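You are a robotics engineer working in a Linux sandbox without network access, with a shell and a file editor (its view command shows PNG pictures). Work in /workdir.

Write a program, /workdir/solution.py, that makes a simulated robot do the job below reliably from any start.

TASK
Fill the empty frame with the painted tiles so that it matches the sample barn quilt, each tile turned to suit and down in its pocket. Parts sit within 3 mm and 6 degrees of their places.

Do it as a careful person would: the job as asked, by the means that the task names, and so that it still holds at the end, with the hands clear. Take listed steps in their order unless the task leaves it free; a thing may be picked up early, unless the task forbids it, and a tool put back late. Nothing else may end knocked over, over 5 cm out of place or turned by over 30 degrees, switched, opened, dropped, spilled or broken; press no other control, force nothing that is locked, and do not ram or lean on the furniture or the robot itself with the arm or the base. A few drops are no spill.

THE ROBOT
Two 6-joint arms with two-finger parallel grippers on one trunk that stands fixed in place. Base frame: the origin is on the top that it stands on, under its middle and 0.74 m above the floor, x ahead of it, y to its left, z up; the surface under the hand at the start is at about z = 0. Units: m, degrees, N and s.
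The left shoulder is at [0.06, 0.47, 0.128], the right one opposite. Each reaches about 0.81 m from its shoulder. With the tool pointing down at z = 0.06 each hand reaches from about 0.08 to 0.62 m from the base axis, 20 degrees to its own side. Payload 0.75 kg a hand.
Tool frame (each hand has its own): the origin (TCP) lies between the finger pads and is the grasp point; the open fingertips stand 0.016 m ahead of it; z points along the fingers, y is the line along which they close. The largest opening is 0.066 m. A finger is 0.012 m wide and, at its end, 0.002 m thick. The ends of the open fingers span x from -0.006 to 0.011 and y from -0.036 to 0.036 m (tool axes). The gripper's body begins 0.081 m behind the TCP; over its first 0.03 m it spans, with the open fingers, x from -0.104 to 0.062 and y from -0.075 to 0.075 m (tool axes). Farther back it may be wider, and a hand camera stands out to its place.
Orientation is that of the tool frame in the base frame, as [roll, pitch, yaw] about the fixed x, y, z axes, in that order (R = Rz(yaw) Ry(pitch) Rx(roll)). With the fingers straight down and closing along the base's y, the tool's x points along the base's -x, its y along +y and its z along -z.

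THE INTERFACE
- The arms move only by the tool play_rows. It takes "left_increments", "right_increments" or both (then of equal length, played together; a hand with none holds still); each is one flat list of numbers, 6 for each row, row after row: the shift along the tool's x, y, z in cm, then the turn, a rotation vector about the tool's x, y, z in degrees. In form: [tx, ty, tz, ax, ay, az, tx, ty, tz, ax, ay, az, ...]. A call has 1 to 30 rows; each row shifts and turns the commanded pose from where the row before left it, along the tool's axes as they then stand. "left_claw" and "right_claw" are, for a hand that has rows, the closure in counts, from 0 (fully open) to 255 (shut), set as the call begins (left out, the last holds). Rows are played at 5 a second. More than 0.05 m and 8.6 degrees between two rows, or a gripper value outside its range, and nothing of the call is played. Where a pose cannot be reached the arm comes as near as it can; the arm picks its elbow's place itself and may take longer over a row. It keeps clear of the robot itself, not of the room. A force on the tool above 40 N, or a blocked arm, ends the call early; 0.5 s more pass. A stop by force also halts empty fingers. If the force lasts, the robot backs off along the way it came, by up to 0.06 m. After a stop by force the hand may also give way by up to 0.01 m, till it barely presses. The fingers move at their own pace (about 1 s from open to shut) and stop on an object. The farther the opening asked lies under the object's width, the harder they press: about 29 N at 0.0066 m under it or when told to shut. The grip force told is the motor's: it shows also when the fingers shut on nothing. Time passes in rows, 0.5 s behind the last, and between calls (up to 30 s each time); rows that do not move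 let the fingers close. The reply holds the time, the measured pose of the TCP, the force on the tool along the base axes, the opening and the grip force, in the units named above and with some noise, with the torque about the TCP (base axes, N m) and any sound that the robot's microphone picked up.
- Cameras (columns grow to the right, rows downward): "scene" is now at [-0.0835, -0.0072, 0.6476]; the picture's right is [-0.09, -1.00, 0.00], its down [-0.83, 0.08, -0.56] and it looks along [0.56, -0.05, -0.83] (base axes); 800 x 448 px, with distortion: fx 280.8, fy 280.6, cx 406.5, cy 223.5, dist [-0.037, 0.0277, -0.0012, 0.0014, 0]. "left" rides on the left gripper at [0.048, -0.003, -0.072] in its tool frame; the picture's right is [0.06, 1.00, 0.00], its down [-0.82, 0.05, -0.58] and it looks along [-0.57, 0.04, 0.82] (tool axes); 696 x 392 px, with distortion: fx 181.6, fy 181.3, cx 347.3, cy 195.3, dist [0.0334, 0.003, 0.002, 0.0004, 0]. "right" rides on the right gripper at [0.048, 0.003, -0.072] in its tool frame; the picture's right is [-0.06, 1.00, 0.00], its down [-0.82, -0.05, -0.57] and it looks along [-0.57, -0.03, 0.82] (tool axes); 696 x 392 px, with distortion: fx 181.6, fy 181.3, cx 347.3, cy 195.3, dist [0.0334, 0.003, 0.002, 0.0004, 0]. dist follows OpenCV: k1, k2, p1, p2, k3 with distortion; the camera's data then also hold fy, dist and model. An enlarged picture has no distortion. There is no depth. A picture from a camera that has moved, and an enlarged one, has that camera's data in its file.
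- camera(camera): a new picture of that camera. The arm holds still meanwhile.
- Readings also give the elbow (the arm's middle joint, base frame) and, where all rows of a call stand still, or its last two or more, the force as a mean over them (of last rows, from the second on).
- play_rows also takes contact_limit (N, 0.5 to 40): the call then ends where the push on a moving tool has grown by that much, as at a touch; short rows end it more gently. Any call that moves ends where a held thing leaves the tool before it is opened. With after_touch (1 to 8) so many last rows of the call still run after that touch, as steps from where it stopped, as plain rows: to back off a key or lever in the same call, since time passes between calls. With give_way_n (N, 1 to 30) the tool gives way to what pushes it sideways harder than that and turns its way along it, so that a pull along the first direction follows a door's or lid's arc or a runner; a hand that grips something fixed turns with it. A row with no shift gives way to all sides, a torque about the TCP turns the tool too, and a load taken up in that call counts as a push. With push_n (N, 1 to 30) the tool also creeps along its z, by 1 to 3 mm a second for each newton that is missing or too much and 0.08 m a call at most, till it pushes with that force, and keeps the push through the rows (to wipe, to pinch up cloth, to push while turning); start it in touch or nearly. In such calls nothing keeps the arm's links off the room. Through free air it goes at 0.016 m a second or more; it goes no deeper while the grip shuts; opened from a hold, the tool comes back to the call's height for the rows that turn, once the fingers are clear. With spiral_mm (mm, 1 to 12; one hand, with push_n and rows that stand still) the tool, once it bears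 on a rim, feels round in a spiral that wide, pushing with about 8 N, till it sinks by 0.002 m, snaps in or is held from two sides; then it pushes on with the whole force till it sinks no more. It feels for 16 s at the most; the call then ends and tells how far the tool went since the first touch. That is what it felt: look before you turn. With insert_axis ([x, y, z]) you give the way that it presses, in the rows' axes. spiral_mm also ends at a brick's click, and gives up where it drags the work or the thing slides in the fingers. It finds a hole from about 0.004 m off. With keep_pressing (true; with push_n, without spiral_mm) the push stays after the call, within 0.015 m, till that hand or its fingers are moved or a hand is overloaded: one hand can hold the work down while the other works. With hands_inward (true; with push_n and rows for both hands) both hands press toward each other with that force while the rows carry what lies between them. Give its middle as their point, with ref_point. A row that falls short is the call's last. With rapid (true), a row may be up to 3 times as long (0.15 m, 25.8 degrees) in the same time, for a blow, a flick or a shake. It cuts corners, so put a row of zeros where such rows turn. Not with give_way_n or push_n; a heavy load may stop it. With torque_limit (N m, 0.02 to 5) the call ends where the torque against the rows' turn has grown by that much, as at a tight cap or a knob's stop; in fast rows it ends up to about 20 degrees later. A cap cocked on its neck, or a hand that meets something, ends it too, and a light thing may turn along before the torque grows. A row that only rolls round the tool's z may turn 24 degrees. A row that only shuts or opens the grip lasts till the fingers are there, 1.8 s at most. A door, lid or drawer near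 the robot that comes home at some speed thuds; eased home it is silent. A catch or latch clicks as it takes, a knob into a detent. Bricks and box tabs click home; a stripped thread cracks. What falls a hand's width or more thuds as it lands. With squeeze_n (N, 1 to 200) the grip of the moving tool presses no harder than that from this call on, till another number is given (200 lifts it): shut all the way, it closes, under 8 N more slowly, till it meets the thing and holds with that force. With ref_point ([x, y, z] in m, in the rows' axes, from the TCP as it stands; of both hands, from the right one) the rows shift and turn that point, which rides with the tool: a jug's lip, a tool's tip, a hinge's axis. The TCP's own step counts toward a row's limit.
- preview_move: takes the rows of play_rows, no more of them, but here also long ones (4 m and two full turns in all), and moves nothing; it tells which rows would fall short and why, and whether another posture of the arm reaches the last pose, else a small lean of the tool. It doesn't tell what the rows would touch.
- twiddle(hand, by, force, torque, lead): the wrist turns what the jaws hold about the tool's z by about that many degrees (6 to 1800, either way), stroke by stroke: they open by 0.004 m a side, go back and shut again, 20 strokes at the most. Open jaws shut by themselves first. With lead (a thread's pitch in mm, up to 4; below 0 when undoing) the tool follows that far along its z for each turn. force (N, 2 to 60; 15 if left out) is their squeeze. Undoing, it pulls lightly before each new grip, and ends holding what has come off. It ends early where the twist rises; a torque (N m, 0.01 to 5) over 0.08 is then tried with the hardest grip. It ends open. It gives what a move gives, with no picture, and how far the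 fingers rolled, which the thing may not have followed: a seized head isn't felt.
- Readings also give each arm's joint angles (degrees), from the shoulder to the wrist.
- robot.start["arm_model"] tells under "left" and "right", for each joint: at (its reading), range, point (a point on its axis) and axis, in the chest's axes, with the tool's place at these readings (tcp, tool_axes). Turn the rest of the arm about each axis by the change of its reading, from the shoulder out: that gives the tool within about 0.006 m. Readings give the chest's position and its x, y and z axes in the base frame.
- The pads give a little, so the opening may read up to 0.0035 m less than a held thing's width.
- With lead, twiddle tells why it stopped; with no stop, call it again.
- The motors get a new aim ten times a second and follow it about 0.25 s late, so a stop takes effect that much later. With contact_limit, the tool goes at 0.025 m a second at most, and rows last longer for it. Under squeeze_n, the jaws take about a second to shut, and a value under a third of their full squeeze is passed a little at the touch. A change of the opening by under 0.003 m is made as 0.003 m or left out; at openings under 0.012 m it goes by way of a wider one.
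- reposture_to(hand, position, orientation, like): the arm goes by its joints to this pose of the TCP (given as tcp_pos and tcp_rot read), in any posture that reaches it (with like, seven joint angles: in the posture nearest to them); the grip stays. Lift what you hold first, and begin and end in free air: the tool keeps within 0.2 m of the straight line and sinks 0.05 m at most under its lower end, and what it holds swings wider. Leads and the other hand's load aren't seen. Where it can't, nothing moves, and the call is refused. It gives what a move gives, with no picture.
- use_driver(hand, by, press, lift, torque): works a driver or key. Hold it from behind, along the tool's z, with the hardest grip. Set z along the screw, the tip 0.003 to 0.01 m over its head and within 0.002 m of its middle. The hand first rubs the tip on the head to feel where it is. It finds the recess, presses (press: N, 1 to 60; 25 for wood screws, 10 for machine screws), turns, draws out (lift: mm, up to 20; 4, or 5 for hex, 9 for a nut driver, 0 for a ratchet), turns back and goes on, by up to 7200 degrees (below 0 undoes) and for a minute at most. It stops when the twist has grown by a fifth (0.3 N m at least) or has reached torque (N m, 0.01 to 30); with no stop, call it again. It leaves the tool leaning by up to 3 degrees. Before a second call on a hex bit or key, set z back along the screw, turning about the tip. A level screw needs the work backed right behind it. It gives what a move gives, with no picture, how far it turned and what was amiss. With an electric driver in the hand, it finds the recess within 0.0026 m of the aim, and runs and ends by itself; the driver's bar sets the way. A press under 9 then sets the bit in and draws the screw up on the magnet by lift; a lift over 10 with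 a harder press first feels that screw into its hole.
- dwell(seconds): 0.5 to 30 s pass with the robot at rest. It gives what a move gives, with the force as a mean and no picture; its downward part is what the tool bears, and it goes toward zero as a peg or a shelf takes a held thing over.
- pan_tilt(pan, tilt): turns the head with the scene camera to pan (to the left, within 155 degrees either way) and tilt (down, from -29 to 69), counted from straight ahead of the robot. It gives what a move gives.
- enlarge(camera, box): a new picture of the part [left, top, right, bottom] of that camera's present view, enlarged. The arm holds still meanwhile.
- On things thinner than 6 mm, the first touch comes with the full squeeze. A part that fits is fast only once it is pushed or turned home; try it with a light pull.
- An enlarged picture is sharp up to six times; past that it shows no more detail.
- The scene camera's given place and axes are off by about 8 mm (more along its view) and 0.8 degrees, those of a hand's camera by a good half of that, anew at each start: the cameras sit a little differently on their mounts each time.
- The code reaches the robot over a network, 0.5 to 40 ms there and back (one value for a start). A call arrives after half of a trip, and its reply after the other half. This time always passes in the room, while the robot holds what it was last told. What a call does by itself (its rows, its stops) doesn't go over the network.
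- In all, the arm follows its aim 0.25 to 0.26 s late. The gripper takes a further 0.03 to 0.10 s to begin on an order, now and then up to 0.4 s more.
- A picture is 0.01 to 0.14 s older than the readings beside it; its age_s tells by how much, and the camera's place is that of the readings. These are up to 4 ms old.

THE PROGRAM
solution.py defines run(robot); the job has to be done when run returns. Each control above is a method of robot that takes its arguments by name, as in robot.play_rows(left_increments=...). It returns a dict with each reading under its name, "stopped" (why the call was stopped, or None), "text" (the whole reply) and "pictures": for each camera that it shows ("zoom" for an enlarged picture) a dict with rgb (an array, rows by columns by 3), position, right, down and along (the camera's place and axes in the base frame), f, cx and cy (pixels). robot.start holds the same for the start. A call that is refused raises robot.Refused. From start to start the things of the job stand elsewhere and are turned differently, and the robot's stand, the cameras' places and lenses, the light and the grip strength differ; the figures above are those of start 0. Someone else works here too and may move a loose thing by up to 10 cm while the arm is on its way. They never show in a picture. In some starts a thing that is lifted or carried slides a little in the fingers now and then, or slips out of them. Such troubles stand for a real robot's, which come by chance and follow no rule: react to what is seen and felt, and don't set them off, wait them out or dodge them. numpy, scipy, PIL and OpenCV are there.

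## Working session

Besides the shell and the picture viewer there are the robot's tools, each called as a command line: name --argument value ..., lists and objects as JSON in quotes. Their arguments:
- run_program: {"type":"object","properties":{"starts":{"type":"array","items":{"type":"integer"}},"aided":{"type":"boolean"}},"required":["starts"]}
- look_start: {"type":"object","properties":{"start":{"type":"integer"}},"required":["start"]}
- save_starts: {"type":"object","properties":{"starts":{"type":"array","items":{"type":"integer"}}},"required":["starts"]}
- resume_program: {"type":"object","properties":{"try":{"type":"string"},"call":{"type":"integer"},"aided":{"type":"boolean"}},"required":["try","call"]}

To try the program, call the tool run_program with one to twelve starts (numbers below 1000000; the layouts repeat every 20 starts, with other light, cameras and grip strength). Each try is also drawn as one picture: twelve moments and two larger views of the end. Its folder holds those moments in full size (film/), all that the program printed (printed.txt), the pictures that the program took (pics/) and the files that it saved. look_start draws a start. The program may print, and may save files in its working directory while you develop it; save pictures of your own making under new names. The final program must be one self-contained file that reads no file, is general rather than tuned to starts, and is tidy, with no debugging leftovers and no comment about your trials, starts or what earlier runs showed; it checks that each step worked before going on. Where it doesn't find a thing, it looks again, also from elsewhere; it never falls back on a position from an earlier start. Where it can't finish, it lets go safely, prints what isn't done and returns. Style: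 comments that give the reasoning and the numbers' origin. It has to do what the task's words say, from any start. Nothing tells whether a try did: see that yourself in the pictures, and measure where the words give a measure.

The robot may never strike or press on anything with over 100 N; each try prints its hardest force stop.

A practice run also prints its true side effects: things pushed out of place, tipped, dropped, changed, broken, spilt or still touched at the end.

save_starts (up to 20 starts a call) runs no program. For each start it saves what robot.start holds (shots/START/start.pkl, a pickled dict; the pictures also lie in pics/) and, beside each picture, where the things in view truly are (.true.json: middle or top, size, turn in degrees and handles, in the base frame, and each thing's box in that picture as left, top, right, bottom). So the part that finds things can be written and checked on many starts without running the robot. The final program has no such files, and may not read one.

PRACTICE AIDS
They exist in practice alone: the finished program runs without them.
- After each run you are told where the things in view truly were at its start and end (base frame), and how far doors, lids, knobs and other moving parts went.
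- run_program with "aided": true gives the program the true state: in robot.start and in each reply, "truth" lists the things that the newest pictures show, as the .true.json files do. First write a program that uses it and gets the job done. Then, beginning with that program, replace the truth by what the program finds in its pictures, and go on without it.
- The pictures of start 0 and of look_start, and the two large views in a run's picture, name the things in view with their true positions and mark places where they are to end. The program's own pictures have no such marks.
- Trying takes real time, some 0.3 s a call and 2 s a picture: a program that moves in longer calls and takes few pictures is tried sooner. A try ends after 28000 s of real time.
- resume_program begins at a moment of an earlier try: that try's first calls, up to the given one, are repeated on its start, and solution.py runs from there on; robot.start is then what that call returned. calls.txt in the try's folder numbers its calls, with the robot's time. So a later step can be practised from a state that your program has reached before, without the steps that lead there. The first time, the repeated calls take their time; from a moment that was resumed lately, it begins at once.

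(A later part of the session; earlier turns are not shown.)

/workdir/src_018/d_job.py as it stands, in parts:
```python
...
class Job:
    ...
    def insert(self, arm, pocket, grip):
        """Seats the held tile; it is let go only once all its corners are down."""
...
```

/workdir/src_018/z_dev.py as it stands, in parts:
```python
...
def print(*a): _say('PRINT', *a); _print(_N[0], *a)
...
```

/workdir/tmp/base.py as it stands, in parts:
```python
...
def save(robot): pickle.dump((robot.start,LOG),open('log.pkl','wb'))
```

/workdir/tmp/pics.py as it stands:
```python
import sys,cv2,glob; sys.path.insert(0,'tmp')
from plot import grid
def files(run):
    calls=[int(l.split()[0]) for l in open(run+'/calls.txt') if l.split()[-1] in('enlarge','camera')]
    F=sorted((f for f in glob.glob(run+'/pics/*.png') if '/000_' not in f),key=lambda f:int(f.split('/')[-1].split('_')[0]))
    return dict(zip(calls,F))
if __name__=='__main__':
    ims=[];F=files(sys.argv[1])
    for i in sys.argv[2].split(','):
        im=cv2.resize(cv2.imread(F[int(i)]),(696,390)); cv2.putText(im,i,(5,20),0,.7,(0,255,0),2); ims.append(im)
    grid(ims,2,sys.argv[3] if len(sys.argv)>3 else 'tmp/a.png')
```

View /workdir/tmp/a.png

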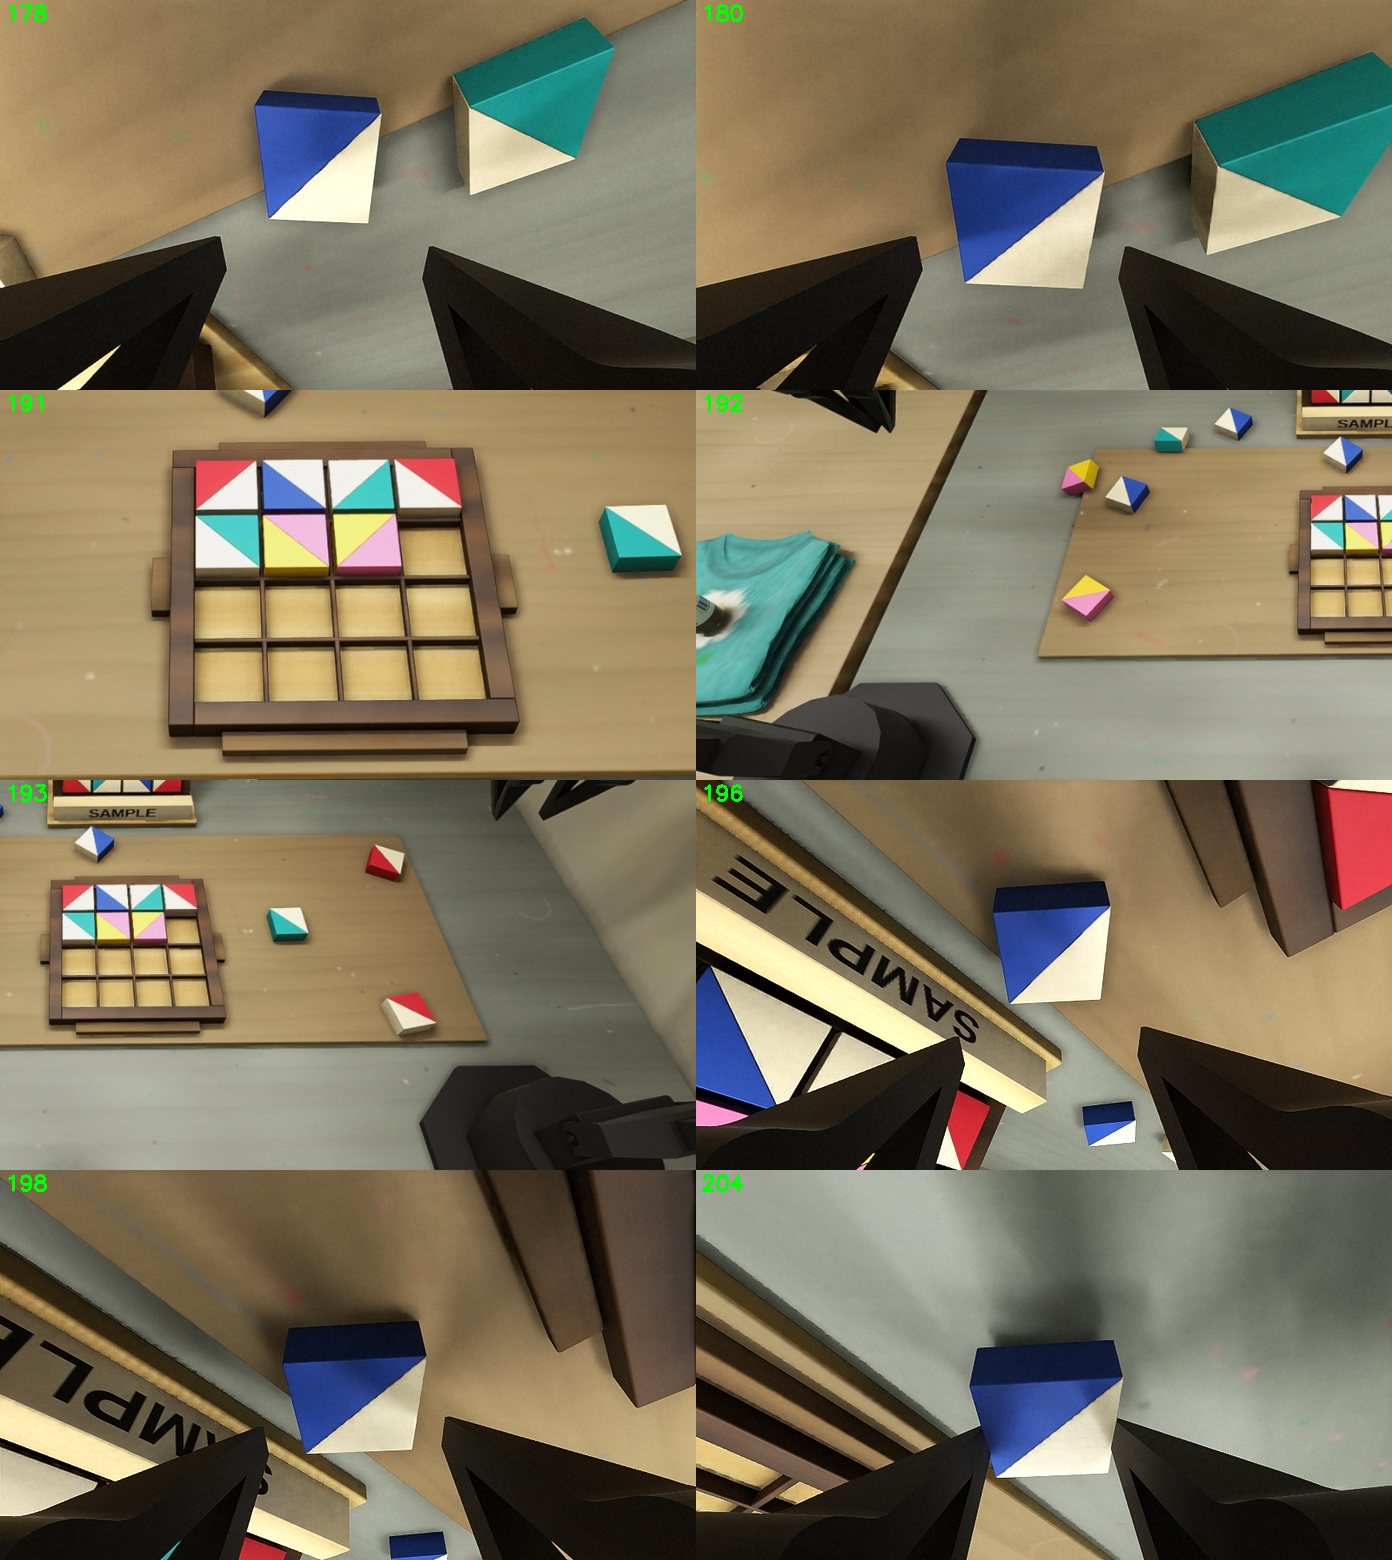

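run_program --starts '[93,94,95,96,97,98,99,100,101,102]'

```text
start 93: the program ran to its end; ended at 778 s after 396 calls; force stops 0; side effects: none; picture: runs/020_start93/film.png
truly, at the start (base frame, m): pink and yellow tile middle [0.363, 0.348, 0.018], turned 172.0 degrees; pink and yellow tile middle [0.182, 0.379, 0.015], turned 153.0 degrees; pink and yellow tile middle [0.345, -0.296, 0.018], turned -19.0 degrees; pink and yellow tile middle [0.508, 0.223, 0.018], turned -148.0 degrees; teal and cream tile middle [0.438, 0.207, 0.018], turned 158.0 degrees; teal and cream tile middle [0.46, 0.337, 0.018], turned -56.0 degrees; teal and cream tile middle [0.282, -0.218, 0.018], turned 88.0 degrees; teal and cream tile middle [0.506, -0.302, 0.018], turned 130.0 degrees; blue and cream tile middle [0.203, -0.258, 0.018], turned -147.0 degrees; blue and cream tile middle [0.178, 0.187, 0.015], turned 129.0 degrees; blue and cream tile middle [0.48, -0.034, 0.018], turned -111.0 degrees; blue and cream tile middle [0.251, 0.113, 0.018], turned 92.0 degrees; red and cream tile middle [0.479, 0.048, 0.018], turned -9.0 degrees; red and cream tile middle [0.351, -0.188, 0.018], turned 7.0 degrees; red and cream tile middle [0.28, -0.424, 0.018], turned -114.0 degrees; red and cream tile middle [0.229, -0.341, 0.018], turned -94.0 degrees
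truly, at the end (base frame, m): pink and yellow tile middle [0.294, -0.002, 0.024], turned 180.0 degrees; pink and yellow tile middle [0.295, -0.046, 0.024], turned -90.0 degrees; pink and yellow tile middle [0.339, -0.046, 0.024], turned 0.0 degrees; pink and yellow tile middle [0.339, -0.002, 0.024], turned 90.0 degrees; teal and cream tile middle [0.251, -0.002, 0.024], turned 180.0 degrees; teal and cream tile middle [0.339, 0.042, 0.024], turned 90.0 degrees; teal and cream tile middle [0.383, -0.046, 0.024], turned 0.0 degrees; teal and cream tile middle [0.294, -0.09, 0.024], turned -90.0 degrees; blue and cream tile middle [0.339, -0.09, 0.024], turned 180.0 degrees; blue and cream tile middle [0.295, 0.042, 0.024], turned 0.0 degrees; blue and cream tile middle [0.383, -0.002, 0.024], turned -90.0 degrees; blue and cream tile middle [0.251, -0.045, 0.024], turned 90.0 degrees; red and cream tile middle [0.251, 0.042, 0.024], turned -90.0 degrees; red and cream tile middle [0.251, -0.09, 0.024], turned 0.0 degrees; red and cream tile middle [0.383, -0.09, 0.024], turned 90.0 degrees; red and cream tile middle [0.383, 0.042, 0.024], turned 180.0 degrees
The quilt is complete.

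start 94: the program ran to its end; ended at 809 s after 411 calls; force stops 0; side effects: none; picture: runs/020_start94/film.png
truly, at the start (base frame, m): pink and yellow tile middle [0.341, 0.388, 0.018], turned -56.0 degrees; pink and yellow tile middle [0.331, 0.297, 0.018], turned -85.0 degrees; pink and yellow tile middle [0.47, -0.04, 0.018], turned -33.0 degrees; pink and yellow tile middle [0.196, 0.24, 0.018], turned -13.0 degrees; teal and cream tile middle [0.177, 0.1, 0.014], turned 177.0 degrees; teal and cream tile middle [0.47, 0.401, 0.018], turned 55.0 degrees; teal and cream tile middle [0.509, -0.19, 0.018], turned 146.0 degrees; teal and cream tile middle [0.304, -0.382, 0.016], turned 157.0 degrees; blue and cream tile middle [0.345, -0.293, 0.018], turned -101.0 degrees; blue and cream tile middle [0.483, 0.119, 0.018], turned 151.0 degrees; blue and cream tile middle [0.391, -0.129, 0.018], turned -157.0 degrees; blue and cream tile middle [0.47, 0.274, 0.018], turned -155.0 degrees; red and cream tile middle [0.406, 0.303, 0.018], turned -74.0 degrees; red and cream tile middle [0.501, -0.311, 0.018], turned -59.0 degrees; red and cream tile middle [0.194, -0.287, 0.018], turned -9.0 degrees; red and cream tile middle [0.25, -0.219, 0.018], turned -144.0 degrees
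truly, at the end (base frame, m): pink and yellow tile middle [0.337, 0.048, 0.024], turned 90.0 degrees; pink and yellow tile middle [0.294, 0.048, 0.024], turned 180.0 degrees; pink and yellow tile middle [0.338, 0.005, 0.024], turned 0.0 degrees; pink and yellow tile middle [0.294, 0.005, 0.024], turned -90.0 degrees; teal and cream tile middle [0.25, 0.048, 0.024], turned 180.0 degrees; teal and cream tile middle [0.338, 0.092, 0.024], turned 90.0 degrees; teal and cream tile middle [0.293, -0.04, 0.024], turned -90.0 degrees; teal and cream tile middle [0.382, 0.004, 0.024], turned 0.0 degrees; blue and cream tile middle [0.338, -0.039, 0.024], turned 180.0 degrees; blue and cream tile middle [0.294, 0.093, 0.024], turned 0.0 degrees; blue and cream tile middle [0.249, 0.005, 0.024], turned 90.0 degrees; blue and cream tile middle [0.382, 0.048, 0.024], turned -90.0 degrees; red and cream tile middle [0.382, 0.092, 0.024], turned 180.0 degrees; red and cream tile middle [0.25, -0.04, 0.024], turned 0.0 degrees; red and cream tile middle [0.25, 0.093, 0.024], turned -90.0 degrees; red and cream tile middle [0.382, -0.04, 0.024], turned 90.0 degrees
Looking again: the left arm stopped: stopped in row 9 (left hand): the held thing left the tool; the commanded pose is now the measured one
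The quilt is complete.

start 95: the program ran to its end; ended at 830 s after 412 calls; force stops 0; side effects: none; picture: runs/020_start95/film.png
truly, at the start (base frame, m): pink and yellow tile middle [0.51, 0.323, 0.018], turned 178.0 degrees; pink and yellow tile middle [0.355, 0.322, 0.018], turned 74.0 degrees; pink and yellow tile middle [0.466, 0.051, 0.018], turned -75.0 degrees; pink and yellow tile middle [0.525, 0.192, 0.015], turned -97.0 degrees; teal and cream tile middle [0.487, -0.07, 0.018], turned 123.0 degrees; teal and cream tile middle [0.45, 0.197, 0.018], turned 74.0 degrees; teal and cream tile middle [0.284, -0.392, 0.018], turned 57.0 degrees; teal and cream tile middle [0.408, -0.488, 0.015], turned -9.0 degrees; blue and cream tile middle [0.361, -0.235, 0.018], turned -78.0 degrees; blue and cream tile middle [0.343, 0.073, 0.018], turned -157.0 degrees; blue and cream tile middle [0.463, -0.412, 0.018], turned -32.0 degrees; blue and cream tile middle [0.442, 0.315, 0.018], turned 155.0 degrees; red and cream tile middle [0.194, 0.216, 0.018], turned 75.0 degrees; red and cream tile middle [0.202, -0.365, 0.018], turned 107.0 degrees; red and cream tile middle [0.395, -0.423, 0.018], turned -164.0 degrees; red and cream tile middle [0.295, -0.284, 0.018], turned -1.0 degrees
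truly, at the end (base frame, m): pink and yellow tile middle [0.295, -0.051, 0.024], turned 180.0 degrees; pink and yellow tile middle [0.339, -0.052, 0.024], turned 90.0 degrees; pink and yellow tile middle [0.295, -0.095, 0.024], turned -90.0 degrees; pink and yellow tile middle [0.338, -0.095, 0.024], turned 0.0 degrees; teal and cream tile middle [0.25, -0.05, 0.024], turned 180.0 degrees; teal and cream tile middle [0.339, -0.007, 0.024], turned 90.0 degrees; teal and cream tile middle [0.382, -0.095, 0.024], turned 0.0 degrees; teal and cream tile middle [0.294, -0.139, 0.024], turned -90.0 degrees; blue and cream tile middle [0.383, -0.052, 0.024], turned -90.0 degrees; blue and cream tile middle [0.25, -0.094, 0.024], turned 90.0 degrees; blue and cream tile middle [0.338, -0.139, 0.024], turned 180.0 degrees; blue and cream tile middle [0.295, -0.007, 0.024], turned -1.0 degrees; red and cream tile middle [0.383, -0.008, 0.024], turned 180.0 degrees; red and cream tile middle [0.251, -0.007, 0.024], turned -90.0 degrees; red and cream tile middle [0.25, -0.139, 0.024], turned 0.0 degrees; red and cream tile middle [0.382, -0.14, 0.024], turned 90.0 degrees
The quilt is complete.

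start 96: the program ran to its end; ended at 872 s after 423 calls; force stops 0; side effects: none; picture: runs/020_start96/film.png
truly, at the start (base frame, m): pink and yellow tile middle [0.408, 0.387, 0.015], turned -138.0 degrees; pink and yellow tile middle [0.358, 0.2, 0.018], turned -98.0 degrees; pink and yellow tile middle [0.477, -0.029, 0.018], turned -5.0 degrees; pink and yellow tile middle [0.52, 0.201, 0.016], turned -123.0 degrees; teal and cream tile middle [0.179, 0.177, 0.015], turned -9.0 degrees; teal and cream tile middle [0.483, 0.36, 0.018], turned 67.0 degrees; teal and cream tile middle [0.355, -0.328, 0.018], turned 60.0 degrees; teal and cream tile middle [0.186, -0.279, 0.016], turned -171.0 degrees; blue and cream tile middle [0.492, -0.438, 0.015], turned -147.0 degrees; blue and cream tile middle [0.178, 0.265, 0.015], turned -140.0 degrees; blue and cream tile middle [0.337, -0.422, 0.018], turned 48.0 degrees; blue and cream tile middle [0.341, 0.28, 0.018], turned -176.0 degrees; red and cream tile middle [0.432, 0.201, 0.018], turned 113.0 degrees; red and cream tile middle [0.419, -0.437, 0.015], turned -161.0 degrees; red and cream tile middle [0.467, -0.258, 0.018], turned -101.0 degrees; red and cream tile middle [0.261, -0.358, 0.018], turned 178.0 degrees
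truly, at the end (base frame, m): pink and yellow tile middle [0.339, -0.003, 0.024], turned 90.0 degrees; pink and yellow tile middle [0.295, -0.002, 0.024], turned 180.0 degrees; pink and yellow tile middle [0.338, -0.047, 0.024], turned 0.0 degrees; pink and yellow tile middle [0.294, -0.046, 0.024], turned -90.0 degrees; teal and cream tile middle [0.339, 0.041, 0.024], turned 90.0 degrees; teal and cream tile middle [0.251, -0.002, 0.024], turned 180.0 degrees; teal and cream tile middle [0.294, -0.09, 0.024], turned -90.0 degrees; teal and cream tile middle [0.383, -0.047, 0.024], turned 0.0 degrees; blue and cream tile middle [0.339, -0.091, 0.024], turned 180.0 degrees; blue and cream tile middle [0.251, -0.047, 0.024], turned 90.0 degrees; blue and cream tile middle [0.383, -0.003, 0.024], turned -90.0 degrees; blue and cream tile middle [0.295, 0.042, 0.024], turned 0.0 degrees; red and cream tile middle [0.383, 0.041, 0.024], turned 180.0 degrees; red and cream tile middle [0.25, -0.09, 0.024], turned 0.0 degrees; red and cream tile middle [0.251, 0.042, 0.024], turned -90.0 degrees; red and cream tile middle [0.383, -0.091, 0.024], turned 90.0 degrees
Looking again: the right arm would meet a joint's limit
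Looking again: the left arm stopped: stopped in row 2 (left hand): the held thing left the tool; the commanded pose is now the measured one
The quilt is complete.

start 97: the program ran to its end; ended at 782 s after 398 calls; force stops 0; side effects: none; picture: runs/020_start97/film.png
truly, at the start (base frame, m): pink and yellow tile middle [0.52, 0.234, 0.016], turned 0.0 degrees; pink and yellow tile middle [0.207, 0.064, 0.018], turned 176.0 degrees; pink and yellow tile middle [0.508, -0.357, 0.018], turned -133.0 degrees; pink and yellow tile middle [0.184, 0.187, 0.016], turned 56.0 degrees; teal and cream tile middle [0.377, 0.334, 0.016], turned -40.0 degrees; teal and cream tile middle [0.336, 0.1, 0.018], turned -90.0 degrees; teal and cream tile middle [0.278, -0.404, 0.018], turned 114.0 degrees; teal and cream tile middle [0.364, -0.352, 0.018], turned -11.0 degrees; blue and cream tile middle [0.487, -0.115, 0.018], turned -86.0 degrees; blue and cream tile middle [0.415, 0.257, 0.018], turned -67.0 degrees; blue and cream tile middle [0.202, -0.225, 0.018], turned -141.0 degrees; blue and cream tile middle [0.46, 0.014, 0.018], turned 145.0 degrees; red and cream tile middle [0.266, 0.232, 0.018], turned 163.0 degrees; red and cream tile middle [0.473, -0.186, 0.018], turned -151.0 degrees; red and cream tile middle [0.516, -0.284, 0.017], turned -74.0 degrees; red and cream tile middle [0.379, -0.214, 0.018], turned -98.0 degrees
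truly, at the end (base frame, m): pink and yellow tile middle [0.294, -0.095, 0.024], turned -90.0 degrees; pink and yellow tile middle [0.338, -0.094, 0.024], turned 0.0 degrees; pink and yellow tile middle [0.338, -0.051, 0.024], turned 90.0 degrees; pink and yellow tile middle [0.294, -0.05, 0.024], turned 180.0 degrees; teal and cream tile middle [0.338, -0.007, 0.024], turned 90.0 degrees; teal and cream tile middle [0.25, -0.05, 0.024], turned 180.0 degrees; teal and cream tile middle [0.382, -0.095, 0.024], turned 0.0 degrees; teal and cream tile middle [0.293, -0.138, 0.024], turned -90.0 degrees; blue and cream tile middle [0.382, -0.051, 0.024], turned -90.0 degrees; blue and cream tile middle [0.294, -0.006, 0.024], turned 0.0 degrees; blue and cream tile middle [0.338, -0.138, 0.024], turned 180.0 degrees; blue and cream tile middle [0.25, -0.093, 0.024], turned 90.0 degrees; red and cream tile middle [0.382, -0.007, 0.024], turned 180.0 degrees; red and cream tile middle [0.25, -0.006, 0.024], turned -91.0 degrees; red and cream tile middle [0.249, -0.138, 0.024], turned 0.0 degrees; red and cream tile middle [0.381, -0.139, 0.024], turned 89.0 degrees
The quilt is complete.

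start 98: the program ran to its end; ended at 749 s after 377 calls; force stops 0; side effects: none; picture: runs/020_start98/film.png
truly, at the start (base frame, m): pink and yellow tile middle [0.414, 0.287, 0.018], turned -120.0 degrees; pink and yellow tile middle [0.204, 0.201, 0.018], turned 29.0 degrees; pink and yellow tile middle [0.415, -0.371, 0.018], turned 73.0 degrees; pink and yellow tile middle [0.482, 0.064, 0.018], turned 33.0 degrees; teal and cream tile middle [0.3, 0.433, 0.016], turned -100.0 degrees; teal and cream tile middle [0.483, 0.238, 0.018], turned 69.0 degrees; teal and cream tile middle [0.423, -0.243, 0.018], turned -145.0 degrees; teal and cream tile middle [0.355, -0.15, 0.018], turned -113.0 degrees; blue and cream tile middle [0.5, -0.295, 0.018], turned 116.0 degrees; blue and cream tile middle [0.495, 0.318, 0.018], turned -100.0 degrees; blue and cream tile middle [0.22, -0.311, 0.018], turned -103.0 degrees; blue and cream tile middle [0.212, 0.3, 0.018], turned 91.0 degrees; red and cream tile middle [0.392, 0.201, 0.018], turned 105.0 degrees; red and cream tile middle [0.177, -0.221, 0.015], turned -121.0 degrees; red and cream tile middle [0.262, -0.209, 0.018], turned -66.0 degrees; red and cream tile middle [0.334, -0.31, 0.018], turned -31.0 degrees
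truly, at the end (base frame, m): pink and yellow tile middle [0.338, 0.004, 0.024], turned 0.0 degrees; pink and yellow tile middle [0.338, 0.049, 0.024], turned 90.0 degrees; pink and yellow tile middle [0.294, 0.005, 0.024], turned -90.0 degrees; pink and yellow tile middle [0.294, 0.049, 0.024], turned 180.0 degrees; teal and cream tile middle [0.338, 0.093, 0.024], turned 90.0 degrees; teal and cream tile middle [0.25, 0.049, 0.024], turned 180.0 degrees; teal and cream tile middle [0.382, 0.005, 0.024], turned 0.0 degrees; teal and cream tile middle [0.294, -0.039, 0.024], turned -90.0 degrees; blue and cream tile middle [0.25, 0.005, 0.024], turned 90.0 degrees; blue and cream tile middle [0.294, 0.093, 0.024], turned 0.0 degrees; blue and cream tile middle [0.338, -0.039, 0.024], turned 180.0 degrees; blue and cream tile middle [0.382, 0.048, 0.024], turned -90.0 degrees; red and cream tile middle [0.382, 0.093, 0.024], turned -180.0 degrees; red and cream tile middle [0.25, -0.04, 0.024], turned 0.0 degrees; red and cream tile middle [0.382, -0.039, 0.024], turned 90.0 degrees; red and cream tile middle [0.25, 0.093, 0.024], turned -90.0 degrees
The quilt is complete.

start 99: the program ran to its end; ended at 763 s after 392 calls; force stops 0; side effects: none; picture: runs/020_start99/film.png
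truly, at the start (base frame, m): pink and yellow tile middle [0.282, 0.272, 0.018], turned 38.0 degrees; pink and yellow tile middle [0.211, 0.158, 0.018], turned 7.0 degrees; pink and yellow tile middle [0.441, -0.441, 0.018], turned -118.0 degrees; pink and yellow tile middle [0.486, -0.152, 0.018], turned -28.0 degrees; teal and cream tile middle [0.315, 0.115, 0.018], turned -161.0 degrees; teal and cream tile middle [0.476, 0.028, 0.018], turned 5.0 degrees; teal and cream tile middle [0.495, -0.22, 0.018], turned -96.0 degrees; teal and cream tile middle [0.196, -0.34, 0.018], turned -50.0 degrees; blue and cream tile middle [0.204, -0.229, 0.018], turned 116.0 degrees; blue and cream tile middle [0.187, 0.233, 0.017], turned 162.0 degrees; blue and cream tile middle [0.381, -0.328, 0.018], turned -59.0 degrees; blue and cream tile middle [0.185, 0.078, 0.016], turned -179.0 degrees; red and cream tile middle [0.478, 0.172, 0.018], turned 59.0 degrees; red and cream tile middle [0.49, -0.319, 0.018], turned 106.0 degrees; red and cream tile middle [0.221, -0.417, 0.018], turned 89.0 degrees; red and cream tile middle [0.422, -0.239, 0.018], turned -177.0 degrees
truly, at the end (base frame, m): pink and yellow tile middle [0.339, -0.052, 0.024], turned 90.0 degrees; pink and yellow tile middle [0.295, -0.052, 0.024], turned 180.0 degrees; pink and yellow tile middle [0.339, -0.096, 0.024], turned 0.0 degrees; pink and yellow tile middle [0.295, -0.096, 0.024], turned 0.0 degrees; teal and cream tile middle [0.251, -0.052, 0.024], turned 180.0 degrees; teal and cream tile middle [0.339, -0.008, 0.024], turned 90.0 degrees; teal and cream tile middle [0.383, -0.097, 0.024], turned 0.0 degrees; teal and cream tile middle [0.294, -0.14, 0.024], turned -90.0 degrees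; blue and cream tile middle [0.25, -0.095, 0.024], turned 90.0 degrees; blue and cream tile middle [0.295, -0.008, 0.024], turned 0.0 degrees; blue and cream tile middle [0.383, -0.053, 0.024], turned -90.0 degrees; blue and cream tile middle [0.339, -0.14, 0.024], turned 180.0 degrees; red and cream tile middle [0.251, -0.007, 0.024], turned -90.0 degrees; red and cream tile middle [0.383, -0.009, 0.024], turned 180.0 degrees; red and cream tile middle [0.383, -0.141, 0.024], turned 90.0 degrees; red and cream tile middle [0.251, -0.139, 0.024], turned 0.0 degrees
Looking again: the right arm stopped: stopped in row 13 (right hand): the held thing left the tool; the commanded pose is now the measured one
The quilt is complete.

start 100: the program ran to its end; ended at 818 s after 409 calls; force stops 0; side effects: none; picture: runs/020_start100/film.png
truly, at the start (base frame, m): pink and yellow tile middle [0.281, 0.244, 0.018], turned -145.0 degrees; pink and yellow tile middle [0.524, 0.286, 0.015], turned 60.0 degrees; pink and yellow tile middle [0.493, -0.071, 0.018], turned 133.0 degrees; pink and yellow tile middle [0.22, 0.109, 0.018], turned 107.0 degrees; teal and cream tile middle [0.367, 0.231, 0.018], turned -87.0 degrees; teal and cream tile middle [0.412, 0.072, 0.018], turned -69.0 degrees; teal and cream tile middle [0.213, -0.309, 0.018], turned 128.0 degrees; teal and cream tile middle [0.363, -0.338, 0.018], turned -42.0 degrees; blue and cream tile middle [0.519, -0.325, 0.016], turned 172.0 degrees; blue and cream tile middle [0.502, 0.095, 0.018], turned -73.0 degrees; blue and cream tile middle [0.326, -0.215, 0.018], turned -95.0 degrees; blue and cream tile middle [0.295, 0.127, 0.018], turned -24.0 degrees; red and cream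 tile middle [0.45, 0.331, 0.017], turned -163.0 degrees; red and cream tile middle [0.479, -0.425, 0.018], turned -176.0 degrees; red and cream tile middle [0.181, -0.225, 0.015], turned -119.0 degrees; red and cream tile middle [0.454, -0.144, 0.018], turned 0.0 degrees
truly, at the end (base frame, m): pink and yellow tile middle [0.295, -0.052, 0.024], turned 180.0 degrees; pink and yellow tile middle [0.339, -0.096, 0.024], turned 0.0 degrees; pink and yellow tile middle [0.295, -0.096, 0.024], turned -90.0 degrees; pink and yellow tile middle [0.339, -0.053, 0.024], turned 90.0 degrees; teal and cream tile middle [0.339, -0.009, 0.024], turned 90.0 degrees; teal and cream tile middle [0.25, -0.052, 0.024], turned 180.0 degrees; teal and cream tile middle [0.383, -0.096, 0.024], turned 0.0 degrees; teal and cream tile middle [0.294, -0.14, 0.024], turned -90.0 degrees; blue and cream tile middle [0.383, -0.053, 0.024], turned -90.0 degrees; blue and cream tile middle [0.25, -0.096, 0.024], turned 90.0 degrees; blue and cream tile middle [0.339, -0.141, 0.024], turned 180.0 degrees; blue and cream tile middle [0.295, -0.008, 0.024], turned 0.0 degrees; red and cream tile middle [0.251, -0.008, 0.024], turned -90.0 degrees; red and cream tile middle [0.382, -0.141, 0.024], turned 90.0 degrees; red and cream tile middle [0.383, -0.009, 0.024], turned 180.0 degrees; red and cream tile middle [0.25, -0.141, 0.024], turned 0.0 degrees
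The quilt is complete.

start 101: the program ran to its end; ended at 742 s after 372 calls; force stops 0; side effects: none; picture: runs/020_start101/film.png
truly, at the start (base frame, m): pink and yellow tile middle [0.473, 0.168, 0.018], turned 172.0 degrees; pink and yellow tile middle [0.32, 0.362, 0.018], turned -89.0 degrees; pink and yellow tile middle [0.455, -0.117, 0.018], turned -43.0 degrees; pink and yellow tile middle [0.476, 0.075, 0.018], turned 160.0 degrees; teal and cream tile middle [0.483, 0.385, 0.018], turned -92.0 degrees; teal and cream tile middle [0.487, 0.28, 0.018], turned -176.0 degrees; teal and cream tile middle [0.485, -0.306, 0.018], turned 170.0 degrees; teal and cream tile middle [0.344, -0.166, 0.018], turned 119.0 degrees; blue and cream tile middle [0.244, -0.296, 0.018], turned -134.0 degrees; blue and cream tile middle [0.223, 0.199, 0.018], turned 73.0 degrees; blue and cream tile middle [0.453, -0.219, 0.018], turned 161.0 degrees; blue and cream tile middle [0.328, 0.431, 0.017], turned -118.0 degrees; red and cream tile middle [0.257, 0.333, 0.018], turned 91.0 degrees; red and cream tile middle [0.369, -0.356, 0.018], turned -105.0 degrees; red and cream tile middle [0.243, -0.165, 0.018], turned 29.0 degrees; red and cream tile middle [0.502, -0.379, 0.017], turned 61.0 degrees
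truly, at the end (base frame, m): pink and yellow tile middle [0.295, 0.002, 0.024], turned -90.0 degrees; pink and yellow tile middle [0.294, 0.046, 0.024], turned -180.0 degrees; pink and yellow tile middle [0.339, 0.002, 0.024], turned 0.0 degrees; pink and yellow tile middle [0.338, 0.047, 0.024], turned 90.0 degrees; teal and cream tile middle [0.25, 0.046, 0.024], turned -180.0 degrees; teal and cream tile middle [0.338, 0.091, 0.024], turned 90.0 degrees; teal and cream tile middle [0.295, -0.041, 0.024], turned -90.0 degrees; teal and cream tile middle [0.383, 0.003, 0.024], turned 0.0 degrees; blue and cream tile middle [0.339, -0.041, 0.024], turned -180.0 degrees; blue and cream tile middle [0.383, 0.046, 0.024], turned -90.0 degrees; blue and cream tile middle [0.25, 0.002, 0.024], turned 90.0 degrees; blue and cream tile middle [0.294, 0.091, 0.024], turned 0.0 degrees; red and cream tile middle [0.382, 0.091, 0.024], turned -180.0 degrees; red and cream tile middle [0.383, -0.041, 0.024], turned 90.0 degrees; red and cream tile middle [0.25, 0.091, 0.024], turned -90.0 degrees; red and cream tile middle [0.25, -0.042, 0.024], turned 0.0 degrees
The quilt is complete.

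start 102: the program ran to its end; ended at 727 s after 372 calls; force stops 0; side effects: none; picture: runs/020_start102/film.png
truly, at the start (base frame, m): pink and yellow tile middle [0.433, 0.322, 0.018], turned -76.0 degrees; pink and yellow tile middle [0.497, 0.275, 0.018], turned -116.0 degrees; pink and yellow tile middle [0.203, -0.335, 0.018], turned 86.0 degrees; pink and yellow tile middle [0.44, 0.074, 0.018], turned -62.0 degrees; teal and cream tile middle [0.375, 0.177, 0.018], turned 85.0 degrees; teal and cream tile middle [0.453, 0.177, 0.018], turned -19.0 degrees; teal and cream tile middle [0.41, -0.243, 0.018], turned 147.0 degrees; teal and cream tile middle [0.331, -0.438, 0.018], turned 47.0 degrees; blue and cream tile middle [0.355, -0.358, 0.018], turned 41.0 degrees; blue and cream tile middle [0.258, 0.257, 0.018], turned 65.0 degrees; blue and cream tile middle [0.47, -0.466, 0.018], turned -50.0 degrees; blue and cream tile middle [0.244, 0.117, 0.018], turned 61.0 degrees; red and cream tile middle [0.523, 0.157, 0.015], turned 155.0 degrees; red and cream tile middle [0.336, -0.224, 0.018], turned 106.0 degrees; red and cream tile middle [0.473, -0.138, 0.018], turned 81.0 degrees; red and cream tile middle [0.466, -0.314, 0.018], turned -174.0 degrees
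truly, at the end (base frame, m): pink and yellow tile middle [0.294, -0.052, 0.024], turned 180.0 degrees; pink and yellow tile middle [0.339, -0.052, 0.024], turned 89.0 degrees; pink and yellow tile middle [0.339, -0.096, 0.024], turned 0.0 degrees; pink and yellow tile middle [0.295, -0.096, 0.024], turned -90.0 degrees; teal and cream tile middle [0.251, -0.052, 0.024], turned 180.0 degrees; teal and cream tile middle [0.339, -0.009, 0.024], turned 90.0 degrees; teal and cream tile middle [0.294, -0.14, 0.024], turned -90.0 degrees; teal and cream tile middle [0.382, -0.097, 0.024], turned 0.0 degrees; blue and cream tile middle [0.338, -0.14, 0.024], turned 179.0 degrees; blue and cream tile middle [0.251, -0.095, 0.024], turned 90.0 degrees; blue and cream tile middle [0.383, -0.053, 0.024], turned -91.0 degrees; blue and cream tile middle [0.295, -0.008, 0.024], turned 0.0 degrees; red and cream tile middle [0.383, -0.009, 0.024], turned 179.0 degrees; red and cream tile middle [0.382, -0.14, 0.024], turned 89.0 degrees; red and cream tile middle [0.251, -0.007, 0.024], turned -90.0 degrees; red and cream tile middle [0.251, -0.14, 0.024], turned 0.0 degrees
The quilt is complete.
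```

```bash
cd /workdir && python - <<'E'
import sys; sys.path.insert(0,'tmp')
from pics import files
for r in ('020_start99','020_start94','020_start96','019_start92'):
    run='runs/'+r
    F=files(run)
    rp=[int(l.split()[0]) for l in open(run+'/calls.txt') if 'reposture' in l]
    print(r,rp,list(F))
E
python - <<'E'
from PIL import Image
import glob
fs=sorted(glob.glob('/workdir/runs/020_start99/pics/*_zoom.png'))
a=Image.open(fs[-1]).convert('RGB'); b=Image.open(fs[1]).convert('RGB')
h=520
a=a.resize((int(a.width*h/a.height),h)); b=b.resize((int(b.width*h/b.height),h))
a=a.crop((a.width//2-300,0,a.width//2+300,h));b=b.crop((b.width//2-300,0,b.width//2+300,h))
c=Image.new('RGB',(a.width+b.width,h)); c.paste(a,(0,0)); c.paste(b,(a.width,0)); c.save('/workdir/tmp/cmp99.png')
E
```

```text
020_start99 [1, 2, 32, 33, 251, 252, 254, 386, 389, 391, 392] [4, 5, 6, 8, 10, 12, 14, 17, 21, 23, 25, 27, 30, 34, 35, 36, 38, 40, 45, 50, 53, 55, 57, 62, 68, 71, 73, 75, 81, 88, 91, 93, 95, 100, 106, 109, 113, 115, 121, 127, 130, 133, 135, 140, 145, 148, 151, 153, 159, 164, 167, 170, 172, 178, 185, 188, 191, 193, 199, 206, 209, 211, 213, 219, 226, 228, 233, 236, 240, 242, 255, 256, 257, 259, 261, 267, 272, 275, 277, 279, 285, 291, 293, 298, 305, 308, 311, 313, 320, 325, 328, 331, 333, 338, 344, 347, 350, 352, 357, 364, 367, 369, 371, 377, 382, 385, 390]
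020_start94 [1, 2, 32, 33, 64, 66, 67, 405, 408, 410, 411] [4, 5, 6, 8, 10, 12, 14, 17, 20, 22, 24, 26, 29, 34, 35, 36, 38, 40, 45, 50, 53, 55, 57, 68, 69, 70, 72, 74, 80, 86, 89, 93, 95, 101, 108, 111, 113, 115, 120, 126, 128, 133, 135, 141, 144, 147, 149, 155, 162, 165, 167, 169, 175, 180, 183, 187, 189, 194, 201, 204, 206, 208, 213, 220, 223, 226, 228, 234, 241, 244, 246, 248, 253, 260, 263, 266, 268, 274, 280, 283, 287, 289, 295, 304, 307, 310, 312, 318, 326, 328, 334, 339, 342, 345, 347, 352, 359, 362, 365, 367, 373, 383, 386, 389, 391, 396, 401, 404, 409]
020_start96 [1, 2, 32, 33, 76, 78, 134, 136, 137, 417, 420, 422, 423] [4, 5, 6, 8, 10, 12, 14, 17, 21, 23, 25, 27, 30, 34, 35, 36, 38, 40, 45, 50, 53, 56, 58, 64, 72, 75, 79, 80, 81, 83, 85, 91, 99, 102, 104, 106, 111, 118, 121, 124, 126, 138, 139, 140, 143, 145, 147, 153, 159, 161, 166, 173, 176, 178, 180, 186, 191, 194, 198, 200, 206, 213, 215, 221, 226, 229, 232, 234, 240, 247, 250, 253, 255, 261, 268, 271, 274, 276, 281, 286, 289, 291, 293, 301, 307, 310, 313, 315, 321, 327, 330, 332, 334, 339, 344, 346, 351, 354, 356, 358, 364, 372, 375, 378, 380, 386, 392, 395, 399, 401, 408, 413, 416, 421]
019_start92 [1, 2, 32, 33, 187, 189, 190, 428, 431, 433, 434] [4, 5, 6, 8, 10, 12, 14, 17, 21, 23, 25, 27, 30, 34, 35, 36, 38, 40, 46, 54, 57, 60, 62, 68, 74, 77, 79, 81, 86, 93, 96, 98, 100, 105, 110, 113, 117, 119, 124, 132, 135, 138, 140, 145, 152, 155, 159, 161, 167, 172, 175, 178, 180, 191, 192, 193, 196, 198, 204, 212, 214, 221, 230, 232, 238, 245, 248, 251, 253, 258, 264, 267, 269, 271, 277, 284, 287, 289, 291, 297, 305, 307, 313, 318, 321, 323, 325, 330, 338, 341, 343, 345, 351, 356, 359, 364, 366, 373, 381, 384, 389, 391, 398, 404, 407, 410, 412, 418, 424, 427, 432]
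```

View /workdir/tmp/cmp99.png

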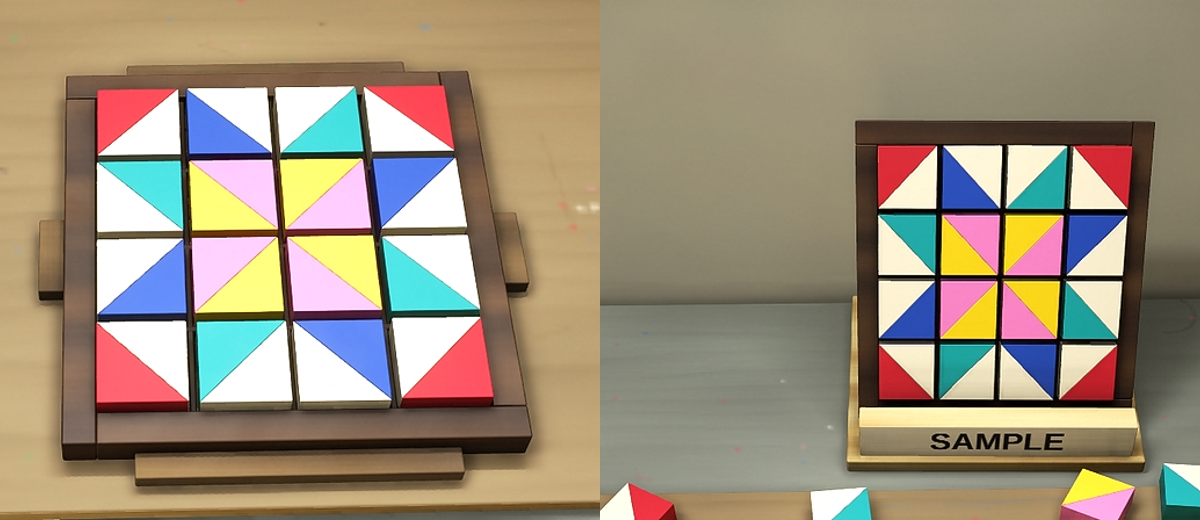

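```bash
cd /workdir && sed -n 238,262p runs/020_start99/calls.txt | tr '\n' ';'; python tmp/pics.py runs/020_start99 240,242,255,256,257,259,261,267
```

```text
238 466.4 s play_rows;239 473.0 s play_rows;240 473.1 s enlarge;241 475.1 s play_rows;242 475.1 s enlarge;243 476.8 s play_rows;244 479.0 s play_rows;245 480.3 s play_rows;246 481.0 s play_rows;247 482.5 s play_rows;248 486.2 s play_rows;249 487.6 s play_rows;250 489.9 s play_rows;251 490.6 s reposture_to;252 491.4 s reposture_to;253 497.0 s play_rows;254 497.7 s reposture_to;255 497.7 s enlarge;256 499.5 s enlarge;257 499.5 s enlarge;258 513.2 s play_rows;259 513.3 s enlarge;260 515.3 s play_rows;261 515.3 s enlarge;262 517.5 s play_rows;
```

View /workdir/tmp/a.png

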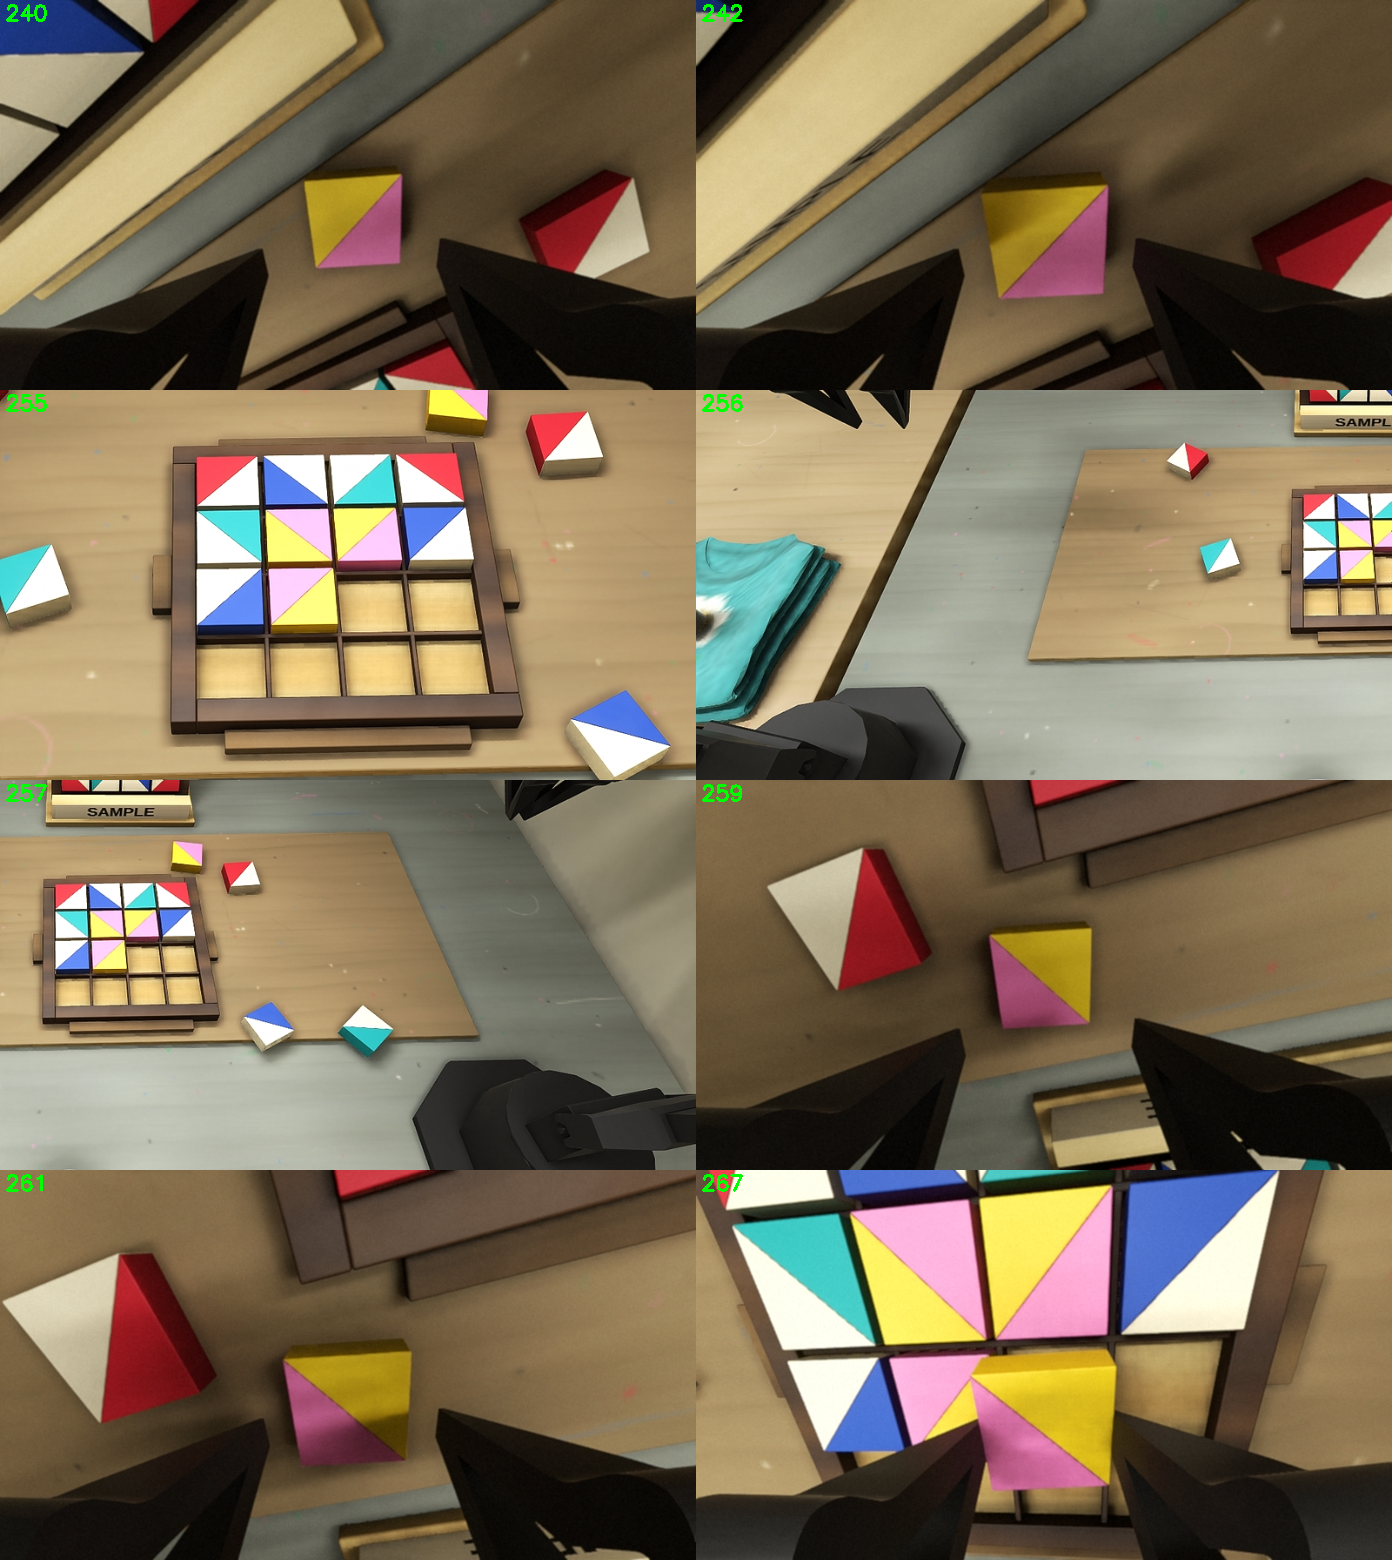

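```bash
cd /workdir && cp solution.py tmp/final_019.py && cat > solution.py <<'E'
def run(robot):
    for box in ([280,115,420,194],[300,120,416,185],[280,140,396,205]):
        for _ in range(2):
            robot.enlarge(camera="right", box=box)
E
```

```text
(no output)
```

resume_program --try "020_start99" --call 242

```text
start 99: the program ran to its end; ended at 475 s after 6 calls; force stops 0; side effects: none; picture: runs/021_start99/film.png
truly, at the start (base frame, m): pink and yellow tile middle [0.282, 0.272, 0.018], turned 38.0 degrees; pink and yellow tile middle [0.211, 0.158, 0.018], turned 7.0 degrees; pink and yellow tile middle [0.441, -0.441, 0.018], turned -118.0 degrees; pink and yellow tile middle [0.486, -0.152, 0.018], turned -28.0 degrees; teal and cream tile middle [0.315, 0.115, 0.018], turned -161.0 degrees; teal and cream tile middle [0.476, 0.028, 0.018], turned 5.0 degrees; teal and cream tile middle [0.495, -0.22, 0.018], turned -96.0 degrees; teal and cream tile middle [0.196, -0.34, 0.018], turned -50.0 degrees; blue and cream tile middle [0.204, -0.229, 0.018], turned 116.0 degrees; blue and cream tile middle [0.187, 0.233, 0.017], turned 162.0 degrees; blue and cream tile middle [0.381, -0.328, 0.018], turned -59.0 degrees; blue and cream tile middle [0.185, 0.078, 0.016], turned -179.0 degrees; red and cream tile middle [0.478, 0.172, 0.018], turned 59.0 degrees; red and cream tile middle [0.49, -0.319, 0.018], turned 106.0 degrees; red and cream tile middle [0.221, -0.417, 0.018], turned 89.0 degrees; red and cream tile middle [0.422, -0.239, 0.018], turned -177.0 degrees
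truly, at the end (base frame, m): pink and yellow tile middle [0.34, -0.053, 0.024], turned 90.0 degrees; pink and yellow tile middle [0.295, -0.053, 0.024], turned 180.0 degrees; pink and yellow tile middle [0.34, -0.096, 0.024], turned 0.0 degrees; pink and yellow tile middle [0.486, -0.152, 0.018], turned -28.0 degrees; teal and cream tile middle [0.315, 0.115, 0.018], turned -161.0 degrees; teal and cream tile middle [0.34, -0.009, 0.024], turned 90.0 degrees; teal and cream tile middle [0.384, -0.097, 0.024], turned 0.0 degrees; teal and cream tile middle [0.196, -0.339, 0.018], turned -50.0 degrees; blue and cream tile middle [0.204, -0.229, 0.018], turned 116.0 degrees; blue and cream tile middle [0.296, -0.009, 0.024], turned 0.0 degrees; blue and cream tile middle [0.384, -0.053, 0.024], turned -90.0 degrees; blue and cream tile middle [0.34, -0.141, 0.024], turned 180.0 degrees; red and cream tile middle [0.478, 0.172, 0.018], turned 59.0 degrees; red and cream tile middle [0.384, -0.009, 0.024], turned 180.0 degrees; red and cream tile middle [0.384, -0.141, 0.024], turned 90.0 degrees; red and cream tile middle [0.422, -0.239, 0.018], turned -177.0 degrees
```

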